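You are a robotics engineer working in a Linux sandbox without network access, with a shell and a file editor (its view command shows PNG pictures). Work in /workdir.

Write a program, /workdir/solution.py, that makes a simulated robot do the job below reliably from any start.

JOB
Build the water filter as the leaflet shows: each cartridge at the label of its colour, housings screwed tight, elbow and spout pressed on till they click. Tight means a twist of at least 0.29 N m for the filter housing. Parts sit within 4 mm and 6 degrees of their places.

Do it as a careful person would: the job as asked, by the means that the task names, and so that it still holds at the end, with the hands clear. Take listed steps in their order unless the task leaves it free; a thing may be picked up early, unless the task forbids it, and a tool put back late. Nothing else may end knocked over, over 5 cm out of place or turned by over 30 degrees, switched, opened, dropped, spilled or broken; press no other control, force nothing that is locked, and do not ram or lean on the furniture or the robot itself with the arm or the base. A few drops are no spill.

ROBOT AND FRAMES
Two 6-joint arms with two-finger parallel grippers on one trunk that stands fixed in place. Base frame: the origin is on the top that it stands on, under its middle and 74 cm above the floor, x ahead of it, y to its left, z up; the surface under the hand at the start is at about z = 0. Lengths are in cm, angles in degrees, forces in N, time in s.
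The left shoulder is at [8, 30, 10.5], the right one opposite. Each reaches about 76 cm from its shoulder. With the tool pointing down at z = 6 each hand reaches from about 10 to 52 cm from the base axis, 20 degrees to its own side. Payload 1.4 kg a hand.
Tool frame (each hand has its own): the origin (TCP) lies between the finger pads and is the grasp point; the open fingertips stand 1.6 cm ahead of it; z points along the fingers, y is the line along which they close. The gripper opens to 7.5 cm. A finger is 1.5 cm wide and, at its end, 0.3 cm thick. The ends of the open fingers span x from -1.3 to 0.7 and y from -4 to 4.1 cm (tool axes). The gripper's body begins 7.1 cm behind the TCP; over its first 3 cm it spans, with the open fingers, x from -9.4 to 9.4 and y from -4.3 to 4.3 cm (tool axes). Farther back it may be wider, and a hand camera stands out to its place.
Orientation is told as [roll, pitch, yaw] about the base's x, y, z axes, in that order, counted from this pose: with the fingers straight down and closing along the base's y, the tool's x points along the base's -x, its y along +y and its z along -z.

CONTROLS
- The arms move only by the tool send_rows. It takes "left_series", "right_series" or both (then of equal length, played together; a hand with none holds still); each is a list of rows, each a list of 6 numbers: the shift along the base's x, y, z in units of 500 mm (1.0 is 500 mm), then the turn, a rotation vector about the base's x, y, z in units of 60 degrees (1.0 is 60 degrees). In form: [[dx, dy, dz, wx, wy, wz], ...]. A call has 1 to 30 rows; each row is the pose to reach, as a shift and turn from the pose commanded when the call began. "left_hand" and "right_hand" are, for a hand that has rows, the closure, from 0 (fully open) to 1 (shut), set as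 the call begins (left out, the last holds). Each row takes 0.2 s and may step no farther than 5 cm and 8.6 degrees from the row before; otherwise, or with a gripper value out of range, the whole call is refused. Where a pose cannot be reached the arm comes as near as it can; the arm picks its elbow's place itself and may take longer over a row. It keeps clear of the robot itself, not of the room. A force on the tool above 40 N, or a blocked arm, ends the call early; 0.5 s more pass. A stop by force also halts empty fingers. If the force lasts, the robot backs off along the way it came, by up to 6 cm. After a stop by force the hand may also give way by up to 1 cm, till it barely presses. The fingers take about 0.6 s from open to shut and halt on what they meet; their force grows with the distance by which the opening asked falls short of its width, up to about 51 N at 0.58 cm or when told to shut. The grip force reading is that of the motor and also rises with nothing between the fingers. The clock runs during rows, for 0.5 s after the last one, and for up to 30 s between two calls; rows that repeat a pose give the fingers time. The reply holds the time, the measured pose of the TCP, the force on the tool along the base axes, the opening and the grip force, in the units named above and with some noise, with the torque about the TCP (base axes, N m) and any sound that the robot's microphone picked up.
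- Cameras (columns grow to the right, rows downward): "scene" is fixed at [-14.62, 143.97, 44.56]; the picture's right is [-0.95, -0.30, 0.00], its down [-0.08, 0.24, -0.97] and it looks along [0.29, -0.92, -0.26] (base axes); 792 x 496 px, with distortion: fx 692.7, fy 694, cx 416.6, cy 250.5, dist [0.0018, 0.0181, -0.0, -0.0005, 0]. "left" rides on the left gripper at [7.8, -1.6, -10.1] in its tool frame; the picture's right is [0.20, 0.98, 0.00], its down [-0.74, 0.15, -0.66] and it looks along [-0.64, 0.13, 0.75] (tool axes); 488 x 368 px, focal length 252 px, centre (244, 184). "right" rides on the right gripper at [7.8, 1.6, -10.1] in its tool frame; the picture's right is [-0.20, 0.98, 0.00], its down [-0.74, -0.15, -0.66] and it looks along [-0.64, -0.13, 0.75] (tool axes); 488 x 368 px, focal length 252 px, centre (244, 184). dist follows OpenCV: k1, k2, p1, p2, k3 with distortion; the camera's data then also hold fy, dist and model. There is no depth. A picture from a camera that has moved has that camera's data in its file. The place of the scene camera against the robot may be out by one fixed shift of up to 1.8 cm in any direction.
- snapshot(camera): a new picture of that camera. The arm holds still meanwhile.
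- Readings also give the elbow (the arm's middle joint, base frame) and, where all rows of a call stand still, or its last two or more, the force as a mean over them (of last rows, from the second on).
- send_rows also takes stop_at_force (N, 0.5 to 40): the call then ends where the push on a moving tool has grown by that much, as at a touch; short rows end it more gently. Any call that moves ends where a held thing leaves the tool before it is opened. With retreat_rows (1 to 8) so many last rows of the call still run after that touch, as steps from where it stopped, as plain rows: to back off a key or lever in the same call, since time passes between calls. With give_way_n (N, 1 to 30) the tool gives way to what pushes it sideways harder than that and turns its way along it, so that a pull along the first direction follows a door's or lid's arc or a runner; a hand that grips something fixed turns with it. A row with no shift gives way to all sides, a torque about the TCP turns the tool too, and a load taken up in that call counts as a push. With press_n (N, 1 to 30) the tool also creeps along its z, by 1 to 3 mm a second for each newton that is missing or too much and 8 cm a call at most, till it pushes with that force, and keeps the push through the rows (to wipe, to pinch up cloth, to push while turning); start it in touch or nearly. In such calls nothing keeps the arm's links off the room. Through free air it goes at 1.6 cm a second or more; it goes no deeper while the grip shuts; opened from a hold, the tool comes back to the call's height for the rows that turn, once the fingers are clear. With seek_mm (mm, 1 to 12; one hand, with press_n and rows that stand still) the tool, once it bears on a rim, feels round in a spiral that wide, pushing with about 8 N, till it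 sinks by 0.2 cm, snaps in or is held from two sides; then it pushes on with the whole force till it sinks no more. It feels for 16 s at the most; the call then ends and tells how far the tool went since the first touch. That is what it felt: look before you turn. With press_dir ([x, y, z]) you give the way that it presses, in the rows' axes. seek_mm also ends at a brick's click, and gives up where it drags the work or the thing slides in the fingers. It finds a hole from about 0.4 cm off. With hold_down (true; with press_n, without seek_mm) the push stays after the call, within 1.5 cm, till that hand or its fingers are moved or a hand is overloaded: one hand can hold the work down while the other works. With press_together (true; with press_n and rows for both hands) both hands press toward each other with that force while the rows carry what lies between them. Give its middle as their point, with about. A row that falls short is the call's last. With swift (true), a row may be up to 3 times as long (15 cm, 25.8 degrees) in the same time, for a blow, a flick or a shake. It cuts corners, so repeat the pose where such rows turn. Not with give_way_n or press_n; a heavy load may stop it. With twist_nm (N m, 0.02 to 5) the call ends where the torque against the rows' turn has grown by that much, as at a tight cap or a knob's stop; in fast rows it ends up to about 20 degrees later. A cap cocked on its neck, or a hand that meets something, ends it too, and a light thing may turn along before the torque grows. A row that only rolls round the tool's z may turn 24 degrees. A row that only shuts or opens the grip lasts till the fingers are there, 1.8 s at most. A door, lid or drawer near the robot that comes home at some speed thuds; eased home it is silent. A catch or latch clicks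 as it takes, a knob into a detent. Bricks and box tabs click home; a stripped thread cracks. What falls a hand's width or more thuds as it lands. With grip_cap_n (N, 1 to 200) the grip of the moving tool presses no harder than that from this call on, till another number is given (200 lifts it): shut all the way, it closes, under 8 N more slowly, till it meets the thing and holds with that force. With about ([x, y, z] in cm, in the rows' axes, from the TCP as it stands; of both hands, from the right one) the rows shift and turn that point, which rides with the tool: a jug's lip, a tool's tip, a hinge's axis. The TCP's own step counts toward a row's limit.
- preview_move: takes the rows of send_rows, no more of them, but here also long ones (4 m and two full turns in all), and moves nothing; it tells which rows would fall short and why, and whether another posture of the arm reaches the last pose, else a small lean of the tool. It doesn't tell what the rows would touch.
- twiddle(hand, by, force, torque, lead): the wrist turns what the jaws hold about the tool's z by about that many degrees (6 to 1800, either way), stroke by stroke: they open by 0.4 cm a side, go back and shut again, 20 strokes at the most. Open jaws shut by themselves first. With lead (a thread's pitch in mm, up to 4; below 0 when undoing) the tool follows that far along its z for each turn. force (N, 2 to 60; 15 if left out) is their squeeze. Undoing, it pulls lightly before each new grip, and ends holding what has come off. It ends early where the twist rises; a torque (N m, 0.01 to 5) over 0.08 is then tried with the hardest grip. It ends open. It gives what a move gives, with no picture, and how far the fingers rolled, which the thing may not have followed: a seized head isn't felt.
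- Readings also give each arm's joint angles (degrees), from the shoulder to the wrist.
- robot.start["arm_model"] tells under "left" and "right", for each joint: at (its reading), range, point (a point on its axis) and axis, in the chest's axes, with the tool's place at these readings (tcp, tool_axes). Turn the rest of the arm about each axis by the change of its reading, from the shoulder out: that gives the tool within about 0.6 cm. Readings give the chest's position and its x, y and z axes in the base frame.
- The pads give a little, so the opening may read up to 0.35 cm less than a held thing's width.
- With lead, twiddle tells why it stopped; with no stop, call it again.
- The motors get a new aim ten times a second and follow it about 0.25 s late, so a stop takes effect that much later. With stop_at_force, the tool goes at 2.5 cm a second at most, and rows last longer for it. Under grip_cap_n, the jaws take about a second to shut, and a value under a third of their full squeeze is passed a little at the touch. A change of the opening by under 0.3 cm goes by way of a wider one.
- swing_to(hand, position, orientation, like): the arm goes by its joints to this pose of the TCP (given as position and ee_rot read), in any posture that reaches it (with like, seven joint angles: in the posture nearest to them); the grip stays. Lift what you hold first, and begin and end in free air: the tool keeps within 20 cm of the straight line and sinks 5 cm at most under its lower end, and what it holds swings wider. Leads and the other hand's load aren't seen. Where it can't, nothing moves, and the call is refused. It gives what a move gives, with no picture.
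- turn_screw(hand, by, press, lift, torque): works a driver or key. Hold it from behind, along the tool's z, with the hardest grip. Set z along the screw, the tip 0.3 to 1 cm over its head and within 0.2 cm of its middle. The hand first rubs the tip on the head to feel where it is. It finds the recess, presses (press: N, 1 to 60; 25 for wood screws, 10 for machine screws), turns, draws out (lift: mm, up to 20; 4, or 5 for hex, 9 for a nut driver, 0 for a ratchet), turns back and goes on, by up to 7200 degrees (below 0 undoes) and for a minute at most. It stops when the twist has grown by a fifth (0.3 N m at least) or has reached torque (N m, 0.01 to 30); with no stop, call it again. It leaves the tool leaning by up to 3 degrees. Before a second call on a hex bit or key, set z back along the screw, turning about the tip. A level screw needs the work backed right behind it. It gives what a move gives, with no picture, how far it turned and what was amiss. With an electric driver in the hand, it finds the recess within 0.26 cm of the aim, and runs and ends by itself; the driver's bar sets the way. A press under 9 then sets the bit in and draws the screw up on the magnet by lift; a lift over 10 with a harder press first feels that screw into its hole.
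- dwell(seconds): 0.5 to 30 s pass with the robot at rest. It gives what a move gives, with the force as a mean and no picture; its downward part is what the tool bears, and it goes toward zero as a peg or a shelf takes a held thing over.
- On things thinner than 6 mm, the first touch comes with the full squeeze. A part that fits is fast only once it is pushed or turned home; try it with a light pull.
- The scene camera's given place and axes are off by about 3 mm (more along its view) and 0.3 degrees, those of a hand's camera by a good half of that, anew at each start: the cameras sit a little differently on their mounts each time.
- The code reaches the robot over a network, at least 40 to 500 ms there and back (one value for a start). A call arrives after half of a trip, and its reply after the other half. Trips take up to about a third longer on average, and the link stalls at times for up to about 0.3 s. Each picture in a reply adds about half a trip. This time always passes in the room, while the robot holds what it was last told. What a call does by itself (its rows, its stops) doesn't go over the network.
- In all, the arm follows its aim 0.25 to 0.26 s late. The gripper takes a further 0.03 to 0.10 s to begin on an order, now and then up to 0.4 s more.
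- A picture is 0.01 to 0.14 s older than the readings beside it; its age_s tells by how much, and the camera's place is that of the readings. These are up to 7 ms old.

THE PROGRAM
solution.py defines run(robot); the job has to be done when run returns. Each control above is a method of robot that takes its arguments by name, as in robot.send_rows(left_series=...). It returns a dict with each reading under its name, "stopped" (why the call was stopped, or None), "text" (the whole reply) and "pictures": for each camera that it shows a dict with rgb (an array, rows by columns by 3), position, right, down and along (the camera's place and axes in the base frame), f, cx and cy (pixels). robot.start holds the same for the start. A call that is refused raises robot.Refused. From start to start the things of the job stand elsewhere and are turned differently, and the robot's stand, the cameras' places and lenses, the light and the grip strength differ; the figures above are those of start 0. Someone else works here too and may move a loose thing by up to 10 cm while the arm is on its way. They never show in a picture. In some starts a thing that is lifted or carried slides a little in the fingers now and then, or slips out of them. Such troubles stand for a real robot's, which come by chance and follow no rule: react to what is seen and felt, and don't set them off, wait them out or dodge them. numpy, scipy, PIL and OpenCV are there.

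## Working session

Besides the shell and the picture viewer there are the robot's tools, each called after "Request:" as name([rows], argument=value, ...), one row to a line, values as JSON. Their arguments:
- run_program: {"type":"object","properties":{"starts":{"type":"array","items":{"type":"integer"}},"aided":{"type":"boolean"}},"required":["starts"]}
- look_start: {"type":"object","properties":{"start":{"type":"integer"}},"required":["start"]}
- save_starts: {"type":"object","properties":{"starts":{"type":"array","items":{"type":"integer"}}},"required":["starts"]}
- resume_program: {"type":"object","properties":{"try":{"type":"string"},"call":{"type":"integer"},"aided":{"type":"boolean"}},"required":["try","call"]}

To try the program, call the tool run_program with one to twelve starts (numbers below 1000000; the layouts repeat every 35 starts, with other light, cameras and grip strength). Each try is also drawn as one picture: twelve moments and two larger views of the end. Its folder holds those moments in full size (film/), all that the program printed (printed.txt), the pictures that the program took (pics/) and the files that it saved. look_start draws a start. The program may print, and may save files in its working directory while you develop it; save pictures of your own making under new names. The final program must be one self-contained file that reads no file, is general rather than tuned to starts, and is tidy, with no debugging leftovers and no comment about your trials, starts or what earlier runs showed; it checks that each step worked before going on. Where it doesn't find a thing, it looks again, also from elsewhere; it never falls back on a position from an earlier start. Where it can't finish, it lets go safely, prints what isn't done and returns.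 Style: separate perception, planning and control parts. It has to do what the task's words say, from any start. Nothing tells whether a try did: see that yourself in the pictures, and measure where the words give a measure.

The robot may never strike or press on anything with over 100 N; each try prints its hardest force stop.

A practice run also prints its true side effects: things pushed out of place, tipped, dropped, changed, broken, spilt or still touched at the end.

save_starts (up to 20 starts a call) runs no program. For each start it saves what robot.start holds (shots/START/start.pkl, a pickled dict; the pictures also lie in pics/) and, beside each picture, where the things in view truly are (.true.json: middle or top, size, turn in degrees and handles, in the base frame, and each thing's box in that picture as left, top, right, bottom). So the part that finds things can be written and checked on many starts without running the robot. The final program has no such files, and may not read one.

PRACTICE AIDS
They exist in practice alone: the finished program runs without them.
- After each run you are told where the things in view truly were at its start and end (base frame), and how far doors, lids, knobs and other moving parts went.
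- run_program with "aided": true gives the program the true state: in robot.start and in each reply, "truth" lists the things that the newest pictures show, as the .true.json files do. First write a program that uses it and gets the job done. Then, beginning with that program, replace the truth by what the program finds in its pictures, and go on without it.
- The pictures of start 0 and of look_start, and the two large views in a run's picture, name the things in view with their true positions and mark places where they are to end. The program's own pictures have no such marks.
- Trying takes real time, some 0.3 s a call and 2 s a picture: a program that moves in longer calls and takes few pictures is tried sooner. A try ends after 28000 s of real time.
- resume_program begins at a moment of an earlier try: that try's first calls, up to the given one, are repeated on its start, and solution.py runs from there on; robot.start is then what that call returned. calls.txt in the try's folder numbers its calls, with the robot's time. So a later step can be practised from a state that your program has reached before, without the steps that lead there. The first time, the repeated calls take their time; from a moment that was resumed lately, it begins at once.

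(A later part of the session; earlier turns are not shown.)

```bash
cd /workdir && cat src/c_vision.py src/c2_atlas.py
```

```text
from b_arm import *
# ======================================================================================
# Perception 1: pictures, and the fitting of a body's contours to them
# ======================================================================================


class View:
    """A picture with the model of its camera; a hand's picture keeps the arm's readings."""

    def __init__(self, picture, arm=None):
        self.rgb = cv2.GaussianBlur(np.asarray(picture["rgb"], np.float32), (0, 0), 0.6)
        self.focal = np.array([picture["f"], picture.get("fy", picture["f"])])
        self.centre = np.array([picture["cx"], picture["cy"]]) - 0.5
        self.lens = picture.get("dist")
        self.size = np.array(self.rgb.shape[1::-1])
        self.pose = frame(picture["right"], picture["down"], picture["along"], picture["position"])
        self.blocked = np.zeros(self.rgb.shape[:2], np.uint8)
        self.arm = arm
        self.joints = arm and arm.joints
        self.refresh()

    def refresh(self):
        """Take on what is now known of the arm's errors."""
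        if self.arm:
            self.pose = self.arm.tool(self.joints) @ self.arm.mount

    @property
    def eye(self):
        return place_of(self.pose)

    def depth(self, points):
        return (points - self.eye) @ axis_of(self.pose)

    def project(self, points):
        """The pixels of points given in the base frame."""
        local = (points - self.eye) @ self.pose[:3, :3]
        flat = np.clip(local[..., :2] / np.maximum(local[..., 2:], 0.05), -40, 40)
        if self.lens is not None:
            square = np.minimum(np.sum(flat ** 2, -1, keepdims=True), 1.5)
            k1, k2, p1, p2, k3 = self.lens
            flat = (flat * (1 + square * (k1 + square * (k2 + square * k3)))
                    + 2 * flat * (flat @ [p2, p1])[..., None] + square * [p2, p1])
        return flat * self.focal + self.centre

    def cover(self, clouds, margin=0):
        """The mask of what convex clouds of points (base frame) cover, grown by a margin in pixels."""
        mask = np.zeros(self.rgb.shape[:2], np.uint8)
        for cloud in clouds:
            cloud = cloud[self.depth(cloud) > 0.5]
            if len(cloud) > 2:
                hull = cv2.convexHull(np.round(self.project(cloud)).astype(np.int32))
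                cv2.fillConvexPoly(mask, hull, 1)
                if margin:
                    cv2.polylines(mask, [hull], True, 1, 2 * margin)
        return mask

    def shows(self, pixels, hidden=None):
        """Which pixels lie in the picture, clear of the robot and of a mask."""
        inside = np.all((pixels > 2) & (pixels < self.size - 3), -1)
        return inside & (pick(self.blocked if hidden is None else self.blocked | hidden, pixels) == 0)


def pick(image, pixels):
    """The values of the nearest pixels."""
    columns = np.clip(np.round(pixels[..., 0]), 0, image.shape[1] - 1).astype(int)
    rows = np.clip(np.round(pixels[..., 1]), 0, image.shape[0] - 1).astype(int)
    return image[rows, columns]


# What a surface has more of than its surroundings, as weights of red, green and blue.
LIGHTER = np.array([0.2, 0.3, 0.5])
DARKER = np.array([-0.4, -0.4, -0.2])
REDDER = np.array([0.7, -0.7, 0.0])
GREENER = np.array([-0.8, 1.1, -0.3])
BLUER = np.array([-0.8, -0.2, 1.0])
YELLOWER = np.array([0.7, 0.3, -1.0])


@dataclass
class Silhouette:
    """The outline of a convex cloud of points. Without a contrast, any change of colour counts."""
    cloud: np.ndarray
    contrast: np.ndarray = None
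    weight: float = 1.0
    behind: tuple = ()

    def sample(self, view, pose):
        """Points on the contour (body frame) and their outward normals in the picture."""
        cloud = self.cloud[view.depth(carry(pose, self.cloud)) > 2.0]
        if len(cloud) < 3:
            return np.zeros((0, 3)), np.zeros((0, 2))
        pixels = view.project(carry(pose, cloud))
        order = cv2.convexHull(pixels.astype(np.float32), returnPoints=False)[:, 0]
        order = np.append(order, order[0])
        sides = np.diff(pixels[order], axis=0)
        length = np.append(0, np.cumsum(np.minimum(norm(sides), 200.0)))
        count = int(np.clip(length[-1] / 4, 32, 400))
        along = np.interp((np.arange(count) + 0.5) / count * length[-1], length, np.arange(len(order)))
        index = np.minimum(along.astype(int), len(sides) - 1)
        points = cloud[order[index]] + (along - index)[:, None] * (cloud[order[index + 1]] - cloud[order[index]])
        return points, unit(sides[index, ::-1] * [1, -1])


@dataclass
class Border:
    """The border of a flat face, running anticlockwise as seen from above."""
    line: np.ndarray
    contrast: np.ndarray = None
    weight: float = 1.0
    behind: tuple = ()

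    def sample(self, view, pose):
        pixels = view.project(carry(pose, self.line))
        ahead = view.depth(carry(pose, self.line)) > 3.0
        return self.line[ahead], unit(np.gradient(pixels, axis=0)[ahead, ::-1] * [-1, 1])


@dataclass
class Tube:
    """Both outlines of a round tube along a curve."""
    curve: np.ndarray
    radius: float
    contrast: np.ndarray = None
    weight: float = 1.0
    behind: tuple = ()

    def sample(self, view, pose):
        sight = self.curve - carry(inverse(pose), [view.eye])
        out = self.radius * unit(np.cross(np.gradient(self.curve, axis=0), sight))
        middles, points = np.vstack([self.curve, self.curve]), np.vstack([self.curve + out, self.curve - out])
        return points, unit(view.project(carry(pose, points)) - view.project(carry(pose, middles)))


@dataclass
class Rim:
    """A circle on a round body where the colour changes, as far as its surface faces the camera."""
    radius: float
    height: float
    out: tuple
    facing: tuple
    contrast: np.ndarray = None
    weight: float = 1.0
    behind: tuple = ()

    def sample(self, view, pose):
        """'out' (away from the coloured side) and 'facing' are given as (radial, axial) directions."""
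        points, radial = circle(self.radius, self.height), circle(1.0, 0.0)
        sight = unit(carry(inverse(pose), [view.eye]) - points)
        seen = np.sum(sight * unit(self.facing[0] * radial + self.facing[1] * Z), 1) > 0.15
        pixels = view.project(carry(pose, points))
        normals = unit((np.roll(pixels, -1, 0) - np.roll(pixels, 1, 0))[:, ::-1] * [1, -1])
        out = view.project(carry(pose, points + 0.1 * (self.out[0] * radial + self.out[1] * Z))) - pixels
        return points[seen], (normals * np.sign(np.sum(normals * out, 1))[:, None])[seen]


@dataclass
class Trace:
    """The visible contour points of a body in one view, and the edges found for them."""
    points: np.ndarray
    normals: np.ndarray
    contrasts: np.ndarray
    weights: np.ndarray
    edges: np.ndarray = None
    strengths: np.ndarray = None

    def gaps(self, view, pose):
        """How far, in pixels, each contour point lies outside its edge."""
        return np.sum((view.project(carry(pose, self.points)) - self.edges) * self.normals, -1)


def trace(view, contours, pose, hidden=None, whole=False):
    """The contours as far as they show; 'whole' keeps what is masked or outside the picture, too."""
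    columns = []
    for contour in contours:
        points, normals = contour.sample(view, pose)
        pixels = view.project(carry(pose, points))
        seen = view.shows(pixels, hidden) | whole
        if contour.behind and seen.any():
            seen &= pick(view.cover([carry(pose, cloud) for cloud in contour.behind], 2), pixels) == 0
        contrast = np.zeros(3) if contour.contrast is None else contour.contrast
        columns.append((points[seen], normals[seen], np.tile(contrast, (seen.sum(), 1)),
                        np.full(seen.sum(), contour.weight)))
    return Trace(*map(np.concatenate, zip(*columns)))


def edge_response(change, contrasts):
    """How much a change of colour from outside to inside looks like the expected edge."""
    signed = np.sum(change * contrasts, -1)
    return np.where(contrasts.any(-1), np.maximum(signed, 0), 0.6 * norm(change))


def find_edges(view, outline, pose, reach):
    """Look along each normal, up to 'reach' pixels, for the best edge."""
    offsets = np.arange(-reach - 2, reach + 2.1, 0.5)
    pixels = view.project(carry(pose, outline.points))
    probes = (pixels[:, None] + offsets[:, None] * outline.normals[:, None]).astype(np.float32)
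    colours = cv2.remap(view.rgb, probes, None, cv2.INTER_CUBIC, borderMode=cv2.BORDER_REPLICATE)
    response = edge_response(colours[:, :-4] - colours[:, 4:], outline.contrasts[:, None])
    before, middle, after, offsets = response[:, :-2], response[:, 1:-1], response[:, 2:], offsets[3:-3]
    merit = middle / (middle + 25) * np.exp(-0.5 * (offsets / reach) ** 2) * ((middle >= before) & (middle > after))
    best = np.arange(len(pixels)), merit.argmax(1)
    bend = np.maximum(2 * middle[best] - before[best] - after[best], 1e-6)
    found = offsets[best[1]] + np.clip(0.25 * (after[best] - before[best]) / bend, -0.25, 0.25)
    outline.edges = pixels + found[:, None] * outline.normals
    outline.strengths = np.clip((middle[best] - 3) / 9, 0, 1) * (merit[best] > 0)


def rank_poses(view, contours, pose, candidates, hidden=None, blur=2.0, whole=False):
    """How well the contours, as seen at 'pose', match the picture's edges at each candidate pose."""
    outline = trace(view, contours, pose, hidden, whole)
    keep = slice(None, None, len(outline.points) // 160 + 1)
    normals, weights = outline.normals[keep], outline.weights[keep]
    smooth = cv2.GaussianBlur(view.rgb, (0, 0), blur)
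    pixels = view.project(carry(candidates, outline.points[keep]))
    change = pick(smooth, pixels - blur * normals) - pick(smooth, pixels + blur * normals)
    response = edge_response(change, outline.contrasts[keep]) * view.shows(pixels, hidden)
    return response / (response + 25) @ weights / max(weights.sum(), 1.0)


@dataclass
class Fit:
    pose: np.ndarray
    support: float  # the share of the visible contour that lies on an edge
    count: float  # the number of such contour points
    information: np.ndarray  # what the pictures tell of a step of the body, in its own frame
    traces: list


EDGE_NOISE = 0.8  # pixels
EDGE_SWELL = 0.4  # blur and shade move all of a body's edges out or in by about so many pixels


def tether(pose, spread):
    """The stiffness that keeps a body within 'spread' of a pose: three shifts and three turns of its parent frame."""
    axes = np.kron(np.eye(2), pose[:3, :3])
    return axes.T @ np.diag(np.asarray(spread, float) ** -2) @ axes


def fit_body(views, contours, pose, stiffness, hidden=None, start=None, reaches=(6, 4, 3, 2, 2)):
    """Move a body, which is tethered to 'pose', till its contours lie on the edges of the views."""
    hidden = hidden or [None] * len(views)
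    probes = nudge(np.vstack([np.zeros(6), 0.01 * np.eye(6)]))
    current = pose if start is None else start
    for reach in reaches:
        traces = [(view, trace(view, contours, current, mask)) for view, mask in zip(views, hidden)]
        traces = [(view, outline) for view, outline in traces if len(outline.points)]
        if not traces:
            return Fit(pose, 0.0, 0.0, np.zeros((6, 6)), [])
        for view, outline in traces:
            find_edges(view, outline, current, reach)
        weights = np.concatenate([outline.weights for _, outline in traces])
        strengths = np.concatenate([outline.strengths for _, outline in traces])
        for scale in (0.6 * reach, 0.35 * reach, 0.25 * reach):
            gaps = np.hstack([outline.gaps(view, current @ probes) for view, outline in traces])
            slopes = (gaps[1:] - gaps[0]) / 0.01
            trust = weights * strengths / (1 + (gaps[0] / max(scale, 0.7)) ** 2) / EDGE_NOISE ** 2
            weighted = (slopes - (slopes @ trust / (trust.sum() + EDGE_SWELL ** -2))[:, None]) * trust
            information = weighted @ slopes.T
            pull = weighted @ gaps[0] + stiffness @ step_of(inverse(pose) @ current)
            current = current @ nudge(-np.linalg.solve(information + stiffness, pull))
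    count = np.sum(weights * strengths * np.exp(-0.5 * gaps[0] ** 2))
    return Fit(current, count / weights.sum(), count, information, traces)
from c_vision import *
# ======================================================================================
# Perception 2: the arms' errors and the places of things, reckoned together from all sightings
# ======================================================================================


@dataclass(eq=False)
class Landmark:
    """A body for as long as it lies still, and the pose that it is expected to rest in."""
    pose: np.ndarray
    expected: np.ndarray
    stiffness: np.ndarray

    def __post_init__(self):
        self.covariance = inverse(self.stiffness)


@dataclass
class Sighting:
    landmark: Landmark
    arm: Arm
    joints: np.ndarray
    in_hand: np.ndarray  # the body's pose in the tool frame
    weight: np.ndarray


class Atlas:
    PLAY = np.array([0.06, 0.06, 0.06, 0.15, 0.15, 0.15])  # what no model of an arm explains

    def __init__(self, arms):
        self.arms = arms
        self.sightings = []

    def note(self, landmark, view, fit):
        in_hand = view.arm.mount @ inverse(view.pose) @ fit.pose
        play = step_of(inverse(in_hand) @ nudge(np.diag(self.PLAY)) @ in_hand)
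        weight = fit.information @ inverse(np.eye(6) + play.T @ play @ fit.information)
        self.sightings.append(Sighting(landmark, view.arm, view.joints, in_hand, weight))

    def adjust(self, tolerances=(3, 3)):
        """Gauss-Newton rounds over all errors and landmarks; a sighting beyond the tolerance counts less."""
        arms = self.arms
        marks = list(dict.fromkeys(sighting.landmark for sighting in self.sightings))
        size = len(Arm.ERROR_SPREAD)
        slots = {arm: size * i + np.arange(size) for i, arm in enumerate(arms)}
        slots.update({mark: size * len(arms) + 6 * i + np.arange(6) for i, mark in enumerate(marks)})
        total = size * len(arms) + 6 * len(marks)
        for tolerance in tolerances:
            matrix, pull = np.zeros((total, total)), np.zeros(total)

            def add(slot, slopes, weight, miss):
                matrix[np.ix_(slot, slot)] += slopes @ weight @ slopes.T
                pull[slot] += slopes @ weight @ miss

            for mark in marks:
                add(slots[mark], np.eye(6), mark.stiffness, step_of(inverse(mark.expected) @ mark.pose))
            for arm in arms:
                add(slots[arm], np.eye(size), np.diag(Arm.ERROR_SPREAD ** -2), arm.errors)
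                for sighting, miss, slopes in self.misses(arm):
                    weight = sighting.weight / (1 + miss @ sighting.weight @ miss / (6 * tolerance ** 2)) ** 2
                    add(np.append(slots[arm], slots[sighting.landmark]), np.vstack([slopes, np.eye(6)]), weight, miss)
            step = -np.linalg.solve(matrix, pull)
            for arm in arms:
                arm.errors = arm.errors + step[slots[arm]]
            for mark in marks:
                mark.pose = mark.pose @ nudge(step[slots[mark]])
                mark.covariance = inverse(matrix[np.ix_(slots[mark], slots[mark])])

    def misses(self, arm):
        """For each sighting by this arm: the step from it to its landmark, and how that changes with each error."""
        own = [sighting for sighting in self.sightings if sighting.arm is arm]
        if not own:
            return []
        trials = arm.errors + 0.01 * np.eye(len(arm.errors) + 1)[:, 1:]
        seen = arm.tool(np.array([s.joints for s in own]), trials[:, None]) @ np.array([s.in_hand for s in own])
        apart = inverse(seen) @ np.array([s.landmark.pose for s in own])
        steps = step_of(apart.reshape(-1, 4, 4)).reshape(len(trials), len(own), 6)
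        return zip(own, steps[0], np.swapaxes(steps[1:] - steps[0], 0, 1) / 0.01)
```

```bash
cd /workdir && cat src/d_parts.py src/e_world.py src/f_detect.py src/g_track.py
```

```text
from c2_atlas import *
# ======================================================================================
# The things of the job. A part's frame lies in the middle of its foot, with z up its axis.
# ======================================================================================


@dataclass(eq=False)
class Kind:
    name: str
    radius: float
    height: float
    contours: list
    solids: list
    round: bool = True
    may_lie: bool = False


BOARD_TOP, REST_TOP = 0.7, 1.42
SEAL_RESTS, WASHER_RESTS = grid((-10.0, -0.5, 9.0), [23.5]), grid([9.5], (-7.5, 0.0, 7.5))
BOSSES, BOSS_TOP, SPIGOT_TOP = (-8.4, 0.0, 8.4), 1.72, 3.65
INLET, OUTLET, PORT_TOP, STEM_TOP = -14.3, 14.3, 0.22, 1.9
MANIFOLD_DEPTH = 3.1


def board_kind():
    """The drying board with its rests for seals and washers; its frame lies on the table under its middle."""
    corners = rounded_rectangle(15.5, 41.0, 2.0, BOARD_TOP)
    order = cv2.convexHull(corners[:, :2].astype(np.float32), returnPoints=False)[:, 0]
    solids = [block([-15.5, -41, -2], [15.5, 41, BOARD_TOP], 2.0)]
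    for rests, half in ((SEAL_RESTS, 3.4), (WASHER_RESTS, 1.8)):
        solids += [block([x - half, y - 0.6, -2], [x + half, y + 0.6, REST_TOP]) for x, y in rests]
    border = Border(polyline(corners[np.append(order, order[0])], 0.7), BLUER, 0.3)
    return Kind("board", 41.0, BOARD_TOP, [border], solids, round=False)


def manifold_kind():
    """Its frame lies in the middle of its top face; x runs from IN to OUT, and the labels lie toward -y."""
    body = []
    for inset, z in ((0.27, 0), (0.08, -0.08), (0, -0.27), (0, -2.8)):
        body += [rounded_rectangle(16.5 - inset, 5.2 - inset, 1.8 - inset, z),
                 grid(np.linspace(-14, 14, 15), (inset - 5.2, 5.2 - inset), [z])]
    bosses = [lathe([(2.38, 0), (2.38, 1.57), (2.23, BOSS_TOP)], (x, 0)) for x in BOSSES]
    pegs = [lathe([(0.535, BOSS_TOP), (0.535, 3.41), (0.33, 3.62)], (x, 0)) for x in BOSSES]
    pegs += [lathe([(0.455, PORT_TOP), (0.455, 1.74), (0.335, 1.89)], (x, 0)) for x in (INLET, OUTLET)]
    ports = [lathe([(1.2, 0), (1.2, PORT_TOP)], (x, 0)) for x in (INLET, OUTLET)]
    labels = [grid((x - 3.37, x + 3.37), (-4.68, -3.32), [0.02]) for x in BOSSES]
    upright = tuple(bosses + pegs)
    contours = [Silhouette(np.vstack(body), LIGHTER, 0.5, upright)]
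    contours += [Silhouette(c, DARKER, 1.0, tuple(u for u in upright if u is not c)) for c in bosses + ports]
    contours += [Silhouette(c, contrast, 1.0, upright) for c, contrast in zip(labels, (YELLOWER, DARKER, YELLOWER))]
    contours += [Silhouette(c, None, 0.4) for c in pegs]
    solids = [block([-16.5, -5.2, -MANIFOLD_DEPTH], [16.5, 5.2, 0], 1.8)]
    solids += [post(2.38, 0, BOSS_TOP, x) for x in BOSSES] + [post(0.54, 0, SPIGOT_TOP, x) for x in BOSSES]
    solids += [post(0.46, 0, STEM_TOP, x) for x in (INLET, OUTLET)]
    return Kind("manifold", 17.0, SPIGOT_TOP, contours, solids, round=False)


def seal_kind():
    ring = circle(2.7, 0.25, count=10)
    return Kind("seal", 2.9, 0.5, [Tube(circle(2.645, 0.25), 0.26, DARKER)],
                [rod(a, b, 0.3) for a, b in zip(ring, np.roll(ring, 1, 0))])


def washer_kind():
    contours = [Silhouette(lathe([(1.26, 0), (1.39, 0.13), (1.39, 0.33), (1.26, 0.46)]), REDDER),
                Rim(0.62, 0.43, (-1, 0), (1, 0), REDDER, 0.3)]
    return Kind("washer", 1.4, 0.45, contours, [post(1.4, 0, 0.45)])


def cartridge_kind(colour, contrast):
    contours = [Silhouette(lathe([(1.84, 0), (1.9, 0.06), (1.9, 7.94), (1.84, 8)]))]
    for end, out in ((0.0, -1), (8.0, 1)):
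        contours += [Rim(1.9, end - 0.74 * out, (0, out), (1, 0), contrast),
                     Rim(1.84, end, (1, 0), (0, out), contrast, 0.5), Rim(0.64, end, (1, 0), (0, out), DARKER, 0.3)]
    return Kind(f"{colour} cartridge", 1.9, 8.0, contours, [post(1.9, 0, 8)], may_lie=True)


def cap_kind():
    return Kind("cap", 2.3, 1.8, [Silhouette(lathe([(2.275, 0.04), (2.275, 1.24), (1.85, 1.72)]), GREENER)],
                [post(2.3, 0, 1.8)])


def housing_kind():
    contours = [Silhouette(lathe([(2.8, 0), (2.8, 1.35), (2.85, 8.89), (2.85, 10.73), (2.6, 11.3)])),
                Rim(2.8, 0, (1, -1), (1, 0), BLUER), Rim(2.8, 1.35, (0, 1), (1, 0), BLUER),
                Rim(2.85, 8.89, (0, -1), (1, 0), BLUER), Rim(2.85, 10.73, (0, 1), (1, 0), BLUER)]
    return Kind("housing", 2.85, 11.4, contours, [post(2.85, 0, 11.4)], may_lie=True)


def elbow_kind():
    """Its side port points along -x."""
    sideways = shift([0, 0, 2.35]) @ turn(Y, -90)
    flange, body = lathe([(1.17, 0.1), (1.17, 0.5)]), lathe([(0.96, 0.5), (0.96, 3.0), (0.57, 3.38)])
    port = carry(sideways, lathe([(0.77, 0.5), (0.77, 2.05)]))
    collet = carry(sideways, lathe([(0.61, 2.05), (0.61, 2.31)]))
    contours = [Silhouette(flange, LIGHTER, 0.5, (body, port, collet)),
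                Silhouette(body, LIGHTER, 1.0, (flange, port, collet)),
                Silhouette(port, LIGHTER, 1.0, (flange, body, collet)), Silhouette(collet, BLUER, 0.6, (body,))]
    return Kind("elbow", 1.2, 3.4, contours, [post(1.15, 0, 3.4), rod([0, 0, 2.35], [-2.3, 0, 2.35], 0.8)], round=False)


def spout_kind():
    """Its neck bends toward -y."""
    bend = np.radians(np.linspace(0, 180, 13))
    arch = np.column_stack([0 * bend, 2.8 * (np.cos(bend) - 1), 9.45 + 2.8 * np.sin(bend)])
    knots = np.vstack([[0, 0, 4.2], arch, [0, -5.6, 8.0]])
    flange, hub = lathe([(1.91, 0), (1.91, 0.08), (1.25, 0.9)]), lathe([(1.25, 0.9), (1.25, 2.75), (0.62, 3.62)])
    contours = [Tube(polyline(knots, 0.4), 0.39), Silhouette(flange, None, 1.0, (hub,)),
                Silhouette(hub, None, 0.5, (flange, lathe([(0.4, 3), (0.4, 10)])))]
    bones = np.vstack([[0, 0, 3], arch[::4], [0, -5.6, 7.7]])
    solids = [post(1.9, 0, 0.9), post(1.3, 0, 3.6)] + [rod(a, b, 0.7) for a, b in itertools.pairwise(bones)]
    return Kind("spout", 1.9, 12.7, contours, solids, round=False)


BOARD, MANIFOLD, SEAL, WASHER = board_kind(), manifold_kind(), seal_kind(), washer_kind()
CAP, HOUSING, ELBOW, SPOUT = cap_kind(), housing_kind(), elbow_kind(), spout_kind()
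CARTRIDGES = (cartridge_kind("cream", YELLOWER), cartridge_kind("black", DARKER), cartridge_kind("orange", YELLOWER))


@dataclass(eq=False)
class Step:
    """A part's seat on the manifold, and how far above it the part begins to slide on."""
    kind: Kind
    seat: np.ndarray
    entry: float


def leaflet_steps():
    cartridge_foot = BOSS_TOP + WASHER.height
    rows = [(SEAL, x, 0.0, BOSS_TOP) for x in BOSSES]
    rows += [(WASHER, x, BOSS_TOP, SPIGOT_TOP) for x in BOSSES]
    rows += [(kind, x, cartridge_foot, SPIGOT_TOP) for kind, x in zip(CARTRIDGES, BOSSES)]
    rows += [(CAP, x, 9.0, cartridge_foot + 8.0) for x in BOSSES]
    rows += [(HOUSING, x, 0.4, 10.8) for x in BOSSES]
    rows += [(ELBOW, INLET, PORT_TOP, STEM_TOP), (SPOUT, OUTLET, PORT_TOP, STEM_TOP)]
    return [Step(kind, shift([x, 0, z]), top - z) for kind, x, z, top in rows]
from d_parts import *
# ======================================================================================
# Perception 3: what is known of the workplace
# ======================================================================================


class Setback(Exception):
    """Something didn't go as planned."""


@dataclass(eq=False)
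class Thing:
    """A thing and what it rests on: a landmark of its own, the manifold or an arm."""
    kind: Kind
    host: object
    seat: np.ndarray = field(default_factory=lambda: np.eye(4))

    @property
    def pose(self):
        return self.host.pose @ self.seat

    @property
    def middle(self):
        return place_of(self.pose @ shift(Z * self.kind.height / 2))

    def solids(self):
        pose = self.pose
        return [solid.moved(pose) for solid in self.kind.solids]

    def rest_on(self, host, pose):
        self.host, self.seat = host, inverse(host.pose) @ pose


def leash(kind, pose, spread):
    """A tether that also keeps a round thing from spinning, which no picture would show."""
    return tether(pose, spread) + np.diag([0, 0, 0, 0, 0, 100.0 * kind.round])


class World:
    def __init__(self, arms):
        self.arms = arms
        self.atlas = Atlas(arms)
        self.board = None
        self.manifold = None
        self.things = []

    def load(self, arm):
        return next((thing for thing in self.things if thing.host is arm), None)

    def loose(self, kind=None):
        return [thing for thing in self.things
                if isinstance(thing.host, Landmark) and thing is not self.manifold and kind in (None, thing.kind)]

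    def furniture(self):
        """The table, the two walls and the leaflet on its stand, which lie round the board, and the robot's stand."""
        leaflet = block([-1, -27, 0], [8, 27, 33]).moved(shift([19, 0, 0]) @ turn(Y, 29))
        room = [block([-200, -200, -20], [200, 200, 0]), block([37.5, -200, 0], [80, 200, 200]),
                block([-200, -100, 0], [200, -58.5, 200]), block([-200, 60, 0], [200, 200, 5]), leaflet]
        return [solid.moved(self.board.pose) for solid in room] + self.board.solids() + stand_solids(self.arms)

    def floor(self, points):
        """The height of the table, the board or one of its rests under each point."""
        heights = np.zeros(points.shape[:-1])
        for solid, top in zip(self.board.solids(), [BOARD_TOP] + 6 * [REST_TOP]):
            heights[solid.distance(points * [1, 1, 0]) < 0] = top
        return heights

    def landmark(self, kind, pose):
        """A landmark for a thing seen at this pose. On even ground its height and tilt are known beforehand."""
        if kind.may_lie and abs(pose[2, 2]) < 0.6:
            level = about(place_of(pose), swing(axis_of(pose), axis_of(pose) * [1, 1, 0])) @ pose
            feet, rise = grid([0], [0], np.linspace(-0.5, kind.height + 0.5, 12)), kind.radius
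        else:
            level = about(place_of(pose), swing(axis_of(pose), Z)) @ pose
            feet, rise = circle(kind.radius + 0.3, 0), 0.0
            if kind is MANIFOLD:
                feet, rise = grid((-16, 16), (-5, 5), [0]), MANIFOLD_DEPTH
            elif self.floor(place_of(pose)) == REST_TOP:
                feet = circle(0.2, 0)
        heights = self.floor(carry(level, feet))
        if np.ptp(heights) > 0:
            return Landmark(pose, pose, leash(kind, pose, [2, 2, 0.4, 8, 8, 20]))
        level[2, 3] = heights[0] + rise
        return Landmark(pose, level, leash(kind, level, [2, 2, 0.04, 0.3, 0.3, 20]))

    def view(self, picture, arm=None):
        """The view of a picture just taken, with what the robot hides in it."""
        view = View(picture, arm)
        others = [other for other in self.arms if other is not arm]
        solids = stand_solids(self.arms) + [solid for other in others for solid in other.solids()]
        view.blocked = view.cover([solid.cloud() for solid in solids + (arm.solids()[:1] if arm else [])])
        view.blocked |= view.cover([piece for each in self.arms for piece in each.gripper()], 5)
        return view

    def hidden(self, view, target):
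        """The mask of what other things may hide of the target."""
        def covers(thing):
            if target in (self.manifold, self.board) or thing.host is view.arm:
                return True
            if target.host is view.arm or thing is target.host:
                return False
            if norm((thing.middle - target.middle)[:2]) < 1.5:
                return thing.kind is HOUSING or target.kind is not HOUSING and thing.middle[2] > target.middle[2]
            return norm((thing.middle - view.eye)[:2]) < norm((target.middle - view.eye)[:2])

        return view.cover([solid.cloud() for thing in self.things if thing is not target and covers(thing)
                           for solid in thing.solids()], 3)
from e_world import *
# ======================================================================================
# Perception 4: finding things
# ======================================================================================


def find_board(view):
    """The drying board in a picture of the scene camera, by its border and the rings on its rests; or None."""
    rings = [Silhouette(circle(2.9, REST_TOP + 0.2, at), DARKER, 0.5) for at in SEAL_RESTS]
    rings += [Silhouette(circle(1.4, REST_TOP + 0.2, at), REDDER) for at in WASHER_RESTS]
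    candidates = shift(grid(np.arange(20, 50, 0.6), np.arange(-45, 45, 0.6), [0]))
    merit = np.zeros(len(candidates))
    for y in (-30, 0, 30):
        near = np.abs(candidates[:, 1, 3] - y) <= 15
        merit[near] = sum(rank_poses(view, contours, shift([35, y, 0]), candidates[near], whole=True)
                          for contours in (BOARD.contours, rings))
    pose = candidates[merit.argmax()]
    fit = fit_body([view], BOARD.contours + rings, pose, tether(pose, [1, 1, 0.5, 0.1, 0.1, 0.2]))
    if fit.support < 0.2:
        return None
    pose = shift(place_of(fit.pose) * [1, 1, 0])
    return Thing(BOARD, Landmark(pose, pose, tether(pose, [1.5, 1.5, 0.02, 0.02, 0.02, 0.3])))


def calibrate_on_board(world, views):
    """Find the arms' errors from how the board's border lies in the hands' pictures."""
    board, atlas = world.board, world.atlas
    for arm in world.arms:
        own = [view for view in views if view.arm is arm]
        rng = np.random.default_rng(0)
        mean, spread = arm.errors, Arm.ERROR_SPREAD
        for blur in (9, 7, 5, 4, 3):
            trials = mean + spread * rng.standard_normal((500, len(mean)))
            merit = sum(rank_poses(view, BOARD.contours, board.pose, blur=blur, whole=True,
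                                   candidates=view.pose @ inverse(arm.tool(view.joints, trials) @ arm.mount) @ board.pose)
                        for view in own)
            best = trials[np.argsort(-merit)[:25]]
            mean, spread = best.mean(0), best.std(0)
        arm.errors = mean
    earlier = list(atlas.sightings)
    for reach in (10, 7, 5, 3):
        atlas.sightings = list(earlier)
        for view in views:
            view.refresh()
            fit = fit_body([view], BOARD.contours, board.pose, tether(board.pose, np.full(6, 0.1 * reach)),
                           reaches=(reach, 0.7 * reach))
            if fit.count > 5:
                atlas.note(board.host, view, fit)
        atlas.adjust((10, 4, 2))
    for view in views:
        view.refresh()
from f_detect import *
# ======================================================================================
# Perception 5: following known things from picture to picture
# ======================================================================================


def convincing(fit, kind):
    return fit.support > 0.5 and fit.count > (60 if kind is MANIFOLD else 10)


def refit(world, view, thing, pose, stiffness, wander):
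    """Fit a thing near a pose; if that fails, also from the best-looking places up to 'wander' away."""
    contours, hidden = thing.kind.contours, world.hidden(view, thing)
    fit = fit_body([view], contours, pose, stiffness, [hidden])
    if fit.traces and fit.support < 0.7 and wander:
        steps = np.linspace(-wander, wander, 15)
        candidates = shift(grid(steps, steps, [0])) @ pose
        for i in np.argsort(-rank_poses(view, contours, pose, candidates, hidden))[:2]:
            other = fit_body([view], contours, candidates[i], stiffness, [hidden])
            if other.count > 1.15 * fit.count:
                fit = other
    return fit


def sight(world, view, thing):
    """Look for a resting thing near its known place. If it is seen, its pose becomes the one that this view tells."""
    mark = thing.host
    view.refresh()
    doubt = mark.covariance + inverse(leash(thing.kind, mark.pose, [0.25, 0.25, 0.12, 0.3, 0.3, 0.5]))
    fit = refit(world, view, thing, mark.pose, inverse(doubt), 1.5)
    if not convincing(fit, thing.kind):
        return None
    step = step_of(inverse(mark.pose) @ fit.pose)
    if step @ inverse(doubt) @ step > 5:
        mark = world.landmark(thing.kind, fit.pose)
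    in_camera = inverse(view.pose) @ fit.pose
    world.atlas.note(mark, view, fit)
    world.atlas.adjust()
    view.refresh()
    thing.rest_on(mark, view.pose @ in_camera)
    return fit


def sight_held(world, view, thing):
    """Find how a thing sits in the fingers."""
    across = unit(np.cross(Y, axis_of(thing.seat)))
    grip = frame(across, np.cross(axis_of(thing.seat), across), axis_of(thing.seat), [0, 0, 0])
    stiffness = leash(thing.kind, inverse(grip) @ thing.seat, [0.3, 0.25, 0.08, 1.0, 2.0, 3.0])
    view.refresh()
    fit = refit(world, view, thing, thing.pose, stiffness, 1.0)
    if not convincing(fit, thing.kind):
        return None
    thing.rest_on(view.arm, fit.pose)
    return fit


def chart(world, views, things):
    """Add what the views show of these resting things to the atlas."""
    earlier = list(world.atlas.sightings)
    for reaches in ((6, 4, 3), (3, 2)):
        world.atlas.sightings = list(earlier)
        for view, thing in itertools.product(views, things):
            mark = thing.host
            if norm(thing.middle - view.eye) > 55 or view.depth(thing.middle) < 5:
                continue
            if thing.kind is not MANIFOLD and not view.shows(view.project(thing.middle)):
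                continue
            doubt = mark.covariance + inverse(leash(thing.kind, mark.pose, [0.3, 0.3, 0.2, 0.5, 0.5, 0.5]))
            fit = fit_body([view], thing.kind.contours, mark.pose, inverse(doubt), [world.hidden(view, thing)],
                           reaches=reaches)
            if convincing(fit, thing.kind):
                world.atlas.note(mark, view, fit)
        world.atlas.adjust((8, 4, 2, 2))
        for view in views:
            view.refresh()
```

```bash
cd /workdir && cat src/h_plan.py
```

```text
from g_track import *
# ======================================================================================
# Planning
# ======================================================================================

PARKED = np.array([0.0, -55.0, 110.0, 84.0, 0.0, 0.0])


@dataclass
class Grasp:
    pose: np.ndarray  # of the tool, in the part's frame
    width: float
    cost: float
    standoff: float = 5.0  # the fingers come in along their own direction from so far away

    @property
    def opening(self):
        return min(self.width + 1.6, FULL_OPENING - 0.1)


def pinch(height, tilt, pad, azimuth=0.0, aside=(0.0, 0.0)):
    """The tool pose that puts a point between the pads (tool x, z) on the part's axis, the tool leaning by 'tilt'."""
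    return shift([*aside, height]) @ turn(Z, azimuth) @ turn(Y, -tilt) @ DOWN @ shift([-pad[0], 0, -pad[1]])


def tip_grasps(width, middle, lowest, tilts, cost=0.0):
    """Grasps of a flat part at height 'middle', in which the fingertips reach down to 'lowest'."""
    grasps = []
    for tilt in tilts:
        beyond = (middle - lowest - 0.3 * np.sin(np.radians(abs(tilt)))) / np.cos(np.radians(tilt))
        pad = (0.35 * np.sign(tilt), 1.6 - beyond)
        grasps.append(Grasp(pinch(middle, tilt, pad), width, cost + abs(tilt) / 15))
    return grasps


GRASPS = {
    SEAL: tip_grasps(5.8, 0.25, -0.3, (0, 10, 20, 30, 40)) + tip_grasps(5.8, 0.25, 0.05, [0], 8),
    WASHER: tip_grasps(2.8, 0.22, -0.3, (0, 10, 20, 30, 40)) + tip_grasps(2.8, 0.22, 0.05, [0], 8),
    CAP: tip_grasps(4.6, 0.9, 0.25, (0, 10, 20, 30, 40, 50)),
    HOUSING: [Grasp(pinch(height, tilt, (-0.3, 0.2)), 5.65, tilt / 25 + (9.8 - height) / 2, 5.5)
              for height, tilt in grid((9.8, 7.0), (0, 15, 25, 35, 45, 55, 65)) if height > 9 or tilt > 40],
    ELBOW: [Grasp(pinch(2.1, tilt, (0, 0.6), azimuth), 1.9, abs(tilt) / 30)
            for tilt, azimuth in grid((-30, -20, -10, 0, 15, 30, 40, 50), (0, 180))],
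    SPOUT: [Grasp(pinch(10.2, tilt, (-0.2, 0.2), azimuth, (0, -0.2)), 0.8, abs(tilt) / 30)
            for tilt, azimuth in grid((-30, -15, 0, 15, 30, 45), (-90, 90))]}
GRASPS.update({kind: [Grasp(pinch(height, tilt, (-0.3, 0.2)), 3.8, tilt / 15 + (6.5 - height) / 2)
                      for height, tilt in grid((6.5, 5.0), (0, 10, 20, 30, 40, 50, 60, 70)) if height > 6 or tilt > 35]
               for kind in CARTRIDGES})


@dataclass
class Move:
    """An arm, its grasp, and the part's pose where it is taken and where it is left."""
    arm: Arm
    grasp: Grasp
    source: np.ndarray
    target: np.ndarray
    cost: float


def joint_distance(a, b):
    return norm((a - b) * [1, 1, 0.8, 0.5, 0.5, 0.4])


class Planner:
    def __init__(self, world):
        self.world = world
        self.rng = np.random.default_rng(0)
        self.uncharted = [block([-200, -200, 0], [200, 200, 14.5])]

    def obstacles(self, arm, ignore=None, alone=False):
        """All that an arm must keep off; 'alone' counts on the other arm to make way."""
        solids = self.world.furniture() + self.uncharted
        for thing in self.world.things:
            if thing is not ignore and thing.host is not arm:
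                solids += thing.solids()
        for other in self.world.arms:
            if other is not arm and not alone:
                solids += other.solids() + [block([-9.4, -6, -9], [1, 6, 1.6]).moved(other.pose)]
        return solids

    def hand_balls(self, arm, opening):
        """The gripper and what it holds."""
        load = self.world.load(arm)
        clouds = [solid.moved(load.seat).cloud()[::3] for solid in load.kind.solids] if load else []
        return np.vstack([gripper_balls(opening)] + [np.insert(cloud, 3, 0.2, 1) for cloud in clouds])

    @staticmethod
    def gaps(arm, joints, hand, solids, far=3.0):
        """For each posture and each ball of the arm: its distance from the nearest solid, up to 'far'."""
        centres, radii = arm.balls(joints, hand)
        points, sizes = centres.reshape(-1, 3), np.tile(radii, len(joints))
        low, high = (points.T - sizes - far).copy(), (points.T + sizes + far).copy()
        gaps = np.full(len(points), far)
        for solid in solids:
            middle, extent = place_of(solid.pose), np.abs(solid.pose[:3, :3]) @ solid.half
            near = np.flatnonzero(((low < (middle + extent)[:, None]) & (high > (middle - extent)[:, None])).all(0))
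            if len(near):
                gaps[near] = np.minimum(gaps[near], solid.distance(points[near]) - sizes[near])
        return gaps.reshape(len(joints), len(radii)), radii

    def posture_costs(self, arm, tools, opening, solids):
        """The cost of each series of tool poses (series x poses); infinite if one is out of reach or not clear."""
        joints = arm.reach(tools)
        slack = arm.slack(joints).min(1)
        costs = np.full(len(tools), np.inf)
        able = np.flatnonzero(slack > 0)
        if len(able):
            gaps, radii = self.gaps(arm, joints[able].reshape(-1, 6), gripper_balls(opening), solids)
            gaps = gaps.reshape(len(able), -1, len(radii)).min(1)
            tight = np.clip(1 - gaps / (0.3 + 0.5 * radii), 0, 1)[:, radii > 0.5].max(1)
            first = joints[able, 0]
            stretch = np.maximum(0, 60 - first[:, 2]) / 20 + (first[:, 5] / 110) ** 2 + (first[:, 4] / 60) ** 2
            costs[able] = np.where(gaps.min(1) > 0, 3 * tight + stretch + np.maximum(0, 1 - slack[able] / 3), np.inf)
        return costs

    def options(self, thing, poses, rise):
        """For each arm and grasp: the cost of holding the thing at the best of some poses, and that pose."""
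        options = {}
        for arm in self.world.arms:
            solids = self.obstacles(arm, thing, alone=True)
            for i, grasp in enumerate(GRASPS[thing.kind]):
                tools = poses @ grasp.pose
                ways = np.stack([tools, tools @ shift(-Z * grasp.standoff / 2), tools @ shift(-Z * grasp.standoff),
                                 shift(Z * rise / 2) @ tools, shift(Z * rise) @ tools], 1)
                costs = self.posture_costs(arm, ways, grasp.opening, solids) + 4 * np.abs(tools[:, 2, 1])
                options[arm, i] = costs.min(), poses[costs.argmin()]
        return options

    @staticmethod
    def alike(kind, pose):
        """The poses in which a part would look and serve the same."""
        if not kind.round:
            return pose[None]
        poses = pose @ turn(Z, np.arange(0, 360, 15) + heading(pose[2]))
        if kind in CARTRIDGES and abs(pose[2, 2]) < 0.6:
            poses = np.vstack([poses, poses @ about(Z * kind.height / 2, turn(X, 180))])
        return poses

    @staticmethod
    def best_move(kind, sources, targets):
        moves = [Move(arm, GRASPS[kind][i], source, targets[arm, i][1], cost + targets[arm, i][0] + GRASPS[kind][i].cost)
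                 for (arm, i), (cost, source) in sources.items()]
        return min(moves, key=lambda move: move.cost)

    def transfer(self, thing, step):
        """The best way to take a thing straight to its seat."""
        sources = self.options(thing, self.alike(thing.kind, thing.pose), 2.5)
        targets = self.options(thing, self.alike(thing.kind, self.world.manifold.pose @ step.seat), step.entry + 2)
        return self.best_move(thing.kind, sources, targets)

    def strokes(self, housing):
        """An arm, a grasp, and the first and last angle of the longest easy clockwise stroke round a housing."""
        angles = np.arange(720, 0, -10.0)
        best = (np.inf,)
        for arm in self.world.arms:
            solids = self.obstacles(arm, housing, alone=True)
            for grasp in GRASPS[HOUSING]:
                tools = housing.pose @ turn(Z, angles[:36]) @ grasp.pose
                ways = np.stack([tools, shift(Z * 0.5) @ tools, shift(-Z) @ tools], 1)
                costs = np.tile(self.posture_costs(arm, ways, grasp.width + 1.0, solids), 2)
                for length in range(3, 18):
                    means = np.lib.stride_tricks.sliding_window_view(costs, length + 1).mean(1)
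                    first = means.argmin()
                    cost = means[first] + grasp.cost + 30 / length
                    if cost < best[0]:
                        best = (cost, arm, grasp, angles[first], angles[first + length])
        if np.isinf(best[0]):
            raise Setback("no hand can turn the housing")
        return best[1:]

    def route(self, arm, goal, opening):
        """Postures that lead the arm to a goal: up, across and down."""
        solids, hand = self.obstacles(arm), self.hand_balls(arm, opening)

        def room(joints):
            return np.where(arm.slack(joints) > -3, self.gaps(arm, joints, hand, solids)[0].min(1), -np.inf)

        def raised(joints):
            tool = arm.tool(joints)
            rise = min(17 - carry(tool, hand[:, :3])[:, 2].min(), norm(place_of(arm.pose - arm.tool(goal))[:2]))
            if rise < 1:
                return joints[None]
            way = arm.reach(shift(np.linspace(0, rise, 9)[:, None] * Z) @ tool)
            way[1:, 3] = np.minimum(way[1:, 3], Arm.HIGH[3] - 1)
            rooms = room(way)
            return way[:max(1, np.argmin(np.append(rooms >= min(rooms[0] - 0.1, 1.5), False)))]

        up, down = raised(arm.joints), raised(goal)[::-1]
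        for margin, count in ((2.5, 60), (1.5, 120), (0.6, 250)):
            across = self.connect(arm, up[-1], down[0], room, margin, count)
            if across is not None:
                return np.vstack([up, across, down])
        raise Setback("no clear way for the arm")

    def connect(self, arm, start, goal, room, margin, count):
        """The shortest chain of random postures from start to goal that keeps a margin, or None."""
        ends = np.array([start, goal])
        end_rooms, end_places = room(ends), place_of(arm.tool(ends))

        def free(joints):
            away = norm(place_of(arm.tool(joints))[:, None] - end_places)
            return room(joints) >= np.minimum(margin, (end_rooms - 0.3 + 0.06 * margin * away).min(1))

        if free(polyline(ends, 3.0)).all():
            return ends
        nodes = start + self.rng.uniform(-0.2, 1.2, (count, 1)).clip(0, 1) * (goal - start)
        nodes += self.rng.uniform(0.15, 1, (count, 1)) * self.rng.normal([0, -25, 5, 0, 0, 0], 20, (count, 6))
        nodes = nodes.clip(Arm.LOW, Arm.HIGH)
        nodes = np.vstack([ends, nodes[free(nodes)]])
        lengths = joint_distance(nodes[:, None], nodes) + 3
        checked = set()
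        while len(checked) < 2 * count:
            previous = dijkstra(lengths, indices=1, return_predecessors=True)[1]
            if previous[0] < 0:
                break
            chain = [0]
            while chain[-1] != 1:
                chain.append(previous[chain[-1]])
            for edge in set(itertools.pairwise(chain)) - checked:
                checked.add(edge)
                if not free(polyline(nodes[list(edge)], 3.0)).all():
                    lengths[edge] = lengths[edge[::-1]] = np.inf
                    break
            else:
                return nodes[chain]
        return None

    @staticmethod
    def visibility(view, joints, points, hidden=None):
        """How well the camera of a hand's view would show each point from each posture, from 0 to 1."""
        cameras = view.arm.tool(joints) @ view.arm.mount
        as_now = carry(view.pose @ inverse(cameras), points)
        return view.shows(view.project(as_now), hidden) * np.clip((62 - norm(as_now - view.eye)) / 30, 0, 1)

    def survey(self, views, count):
        """For the arm of each view, postures from which the hands' cameras together cover the table."""
        points = carry(self.world.board.pose, grid(np.arange(-36, 30, 4), np.arange(-48, 55, 4), [2.5]))
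        points = points[np.min([solid.distance(points) for solid in self.world.furniture()], 0) > 1]
        postures = np.array([[yaw, shoulder, elbow, 84, lean, roll]
                             for yaw, lean, roll in grid(range(-84, 85, 14), (-20, 0, 20), range(-110, 111, 55))
                             for shoulder, elbow in ((-45, 120), (-25, 100), (-5, 85), (15, 62))])
        postures[:, 0] += self.rng.uniform(-5, 5)
        choices, chosen = {}, {view.arm: [] for view in views}
        for view in views:
            solids = self.obstacles(view.arm, alone=True)
            clear = postures[self.gaps(view.arm, postures, gripper_balls(0), solids)[0].min(1) > 2.5]
            choices[view.arm] = clear, self.visibility(view, clear, points)
        wanted = np.ones(len(points))
        for _, (arm, (clear, quality)) in itertools.product(range(count), choices.items()):
            novelty = np.min([joint_distance(clear, other) / 50 for other in chosen[arm]] + [np.ones(len(clear))], 0)
            best = np.argmax(quality @ wanted * novelty)
            chosen[arm].append(clear[best])
            wanted *= 1 - 0.6 * quality[best]
        return {arm: min(itertools.permutations(stops),
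                         key=lambda order: joint_distance(np.array(order), [arm.joints, *order[:-1]]).sum())
                for arm, stops in chosen.items()}
```

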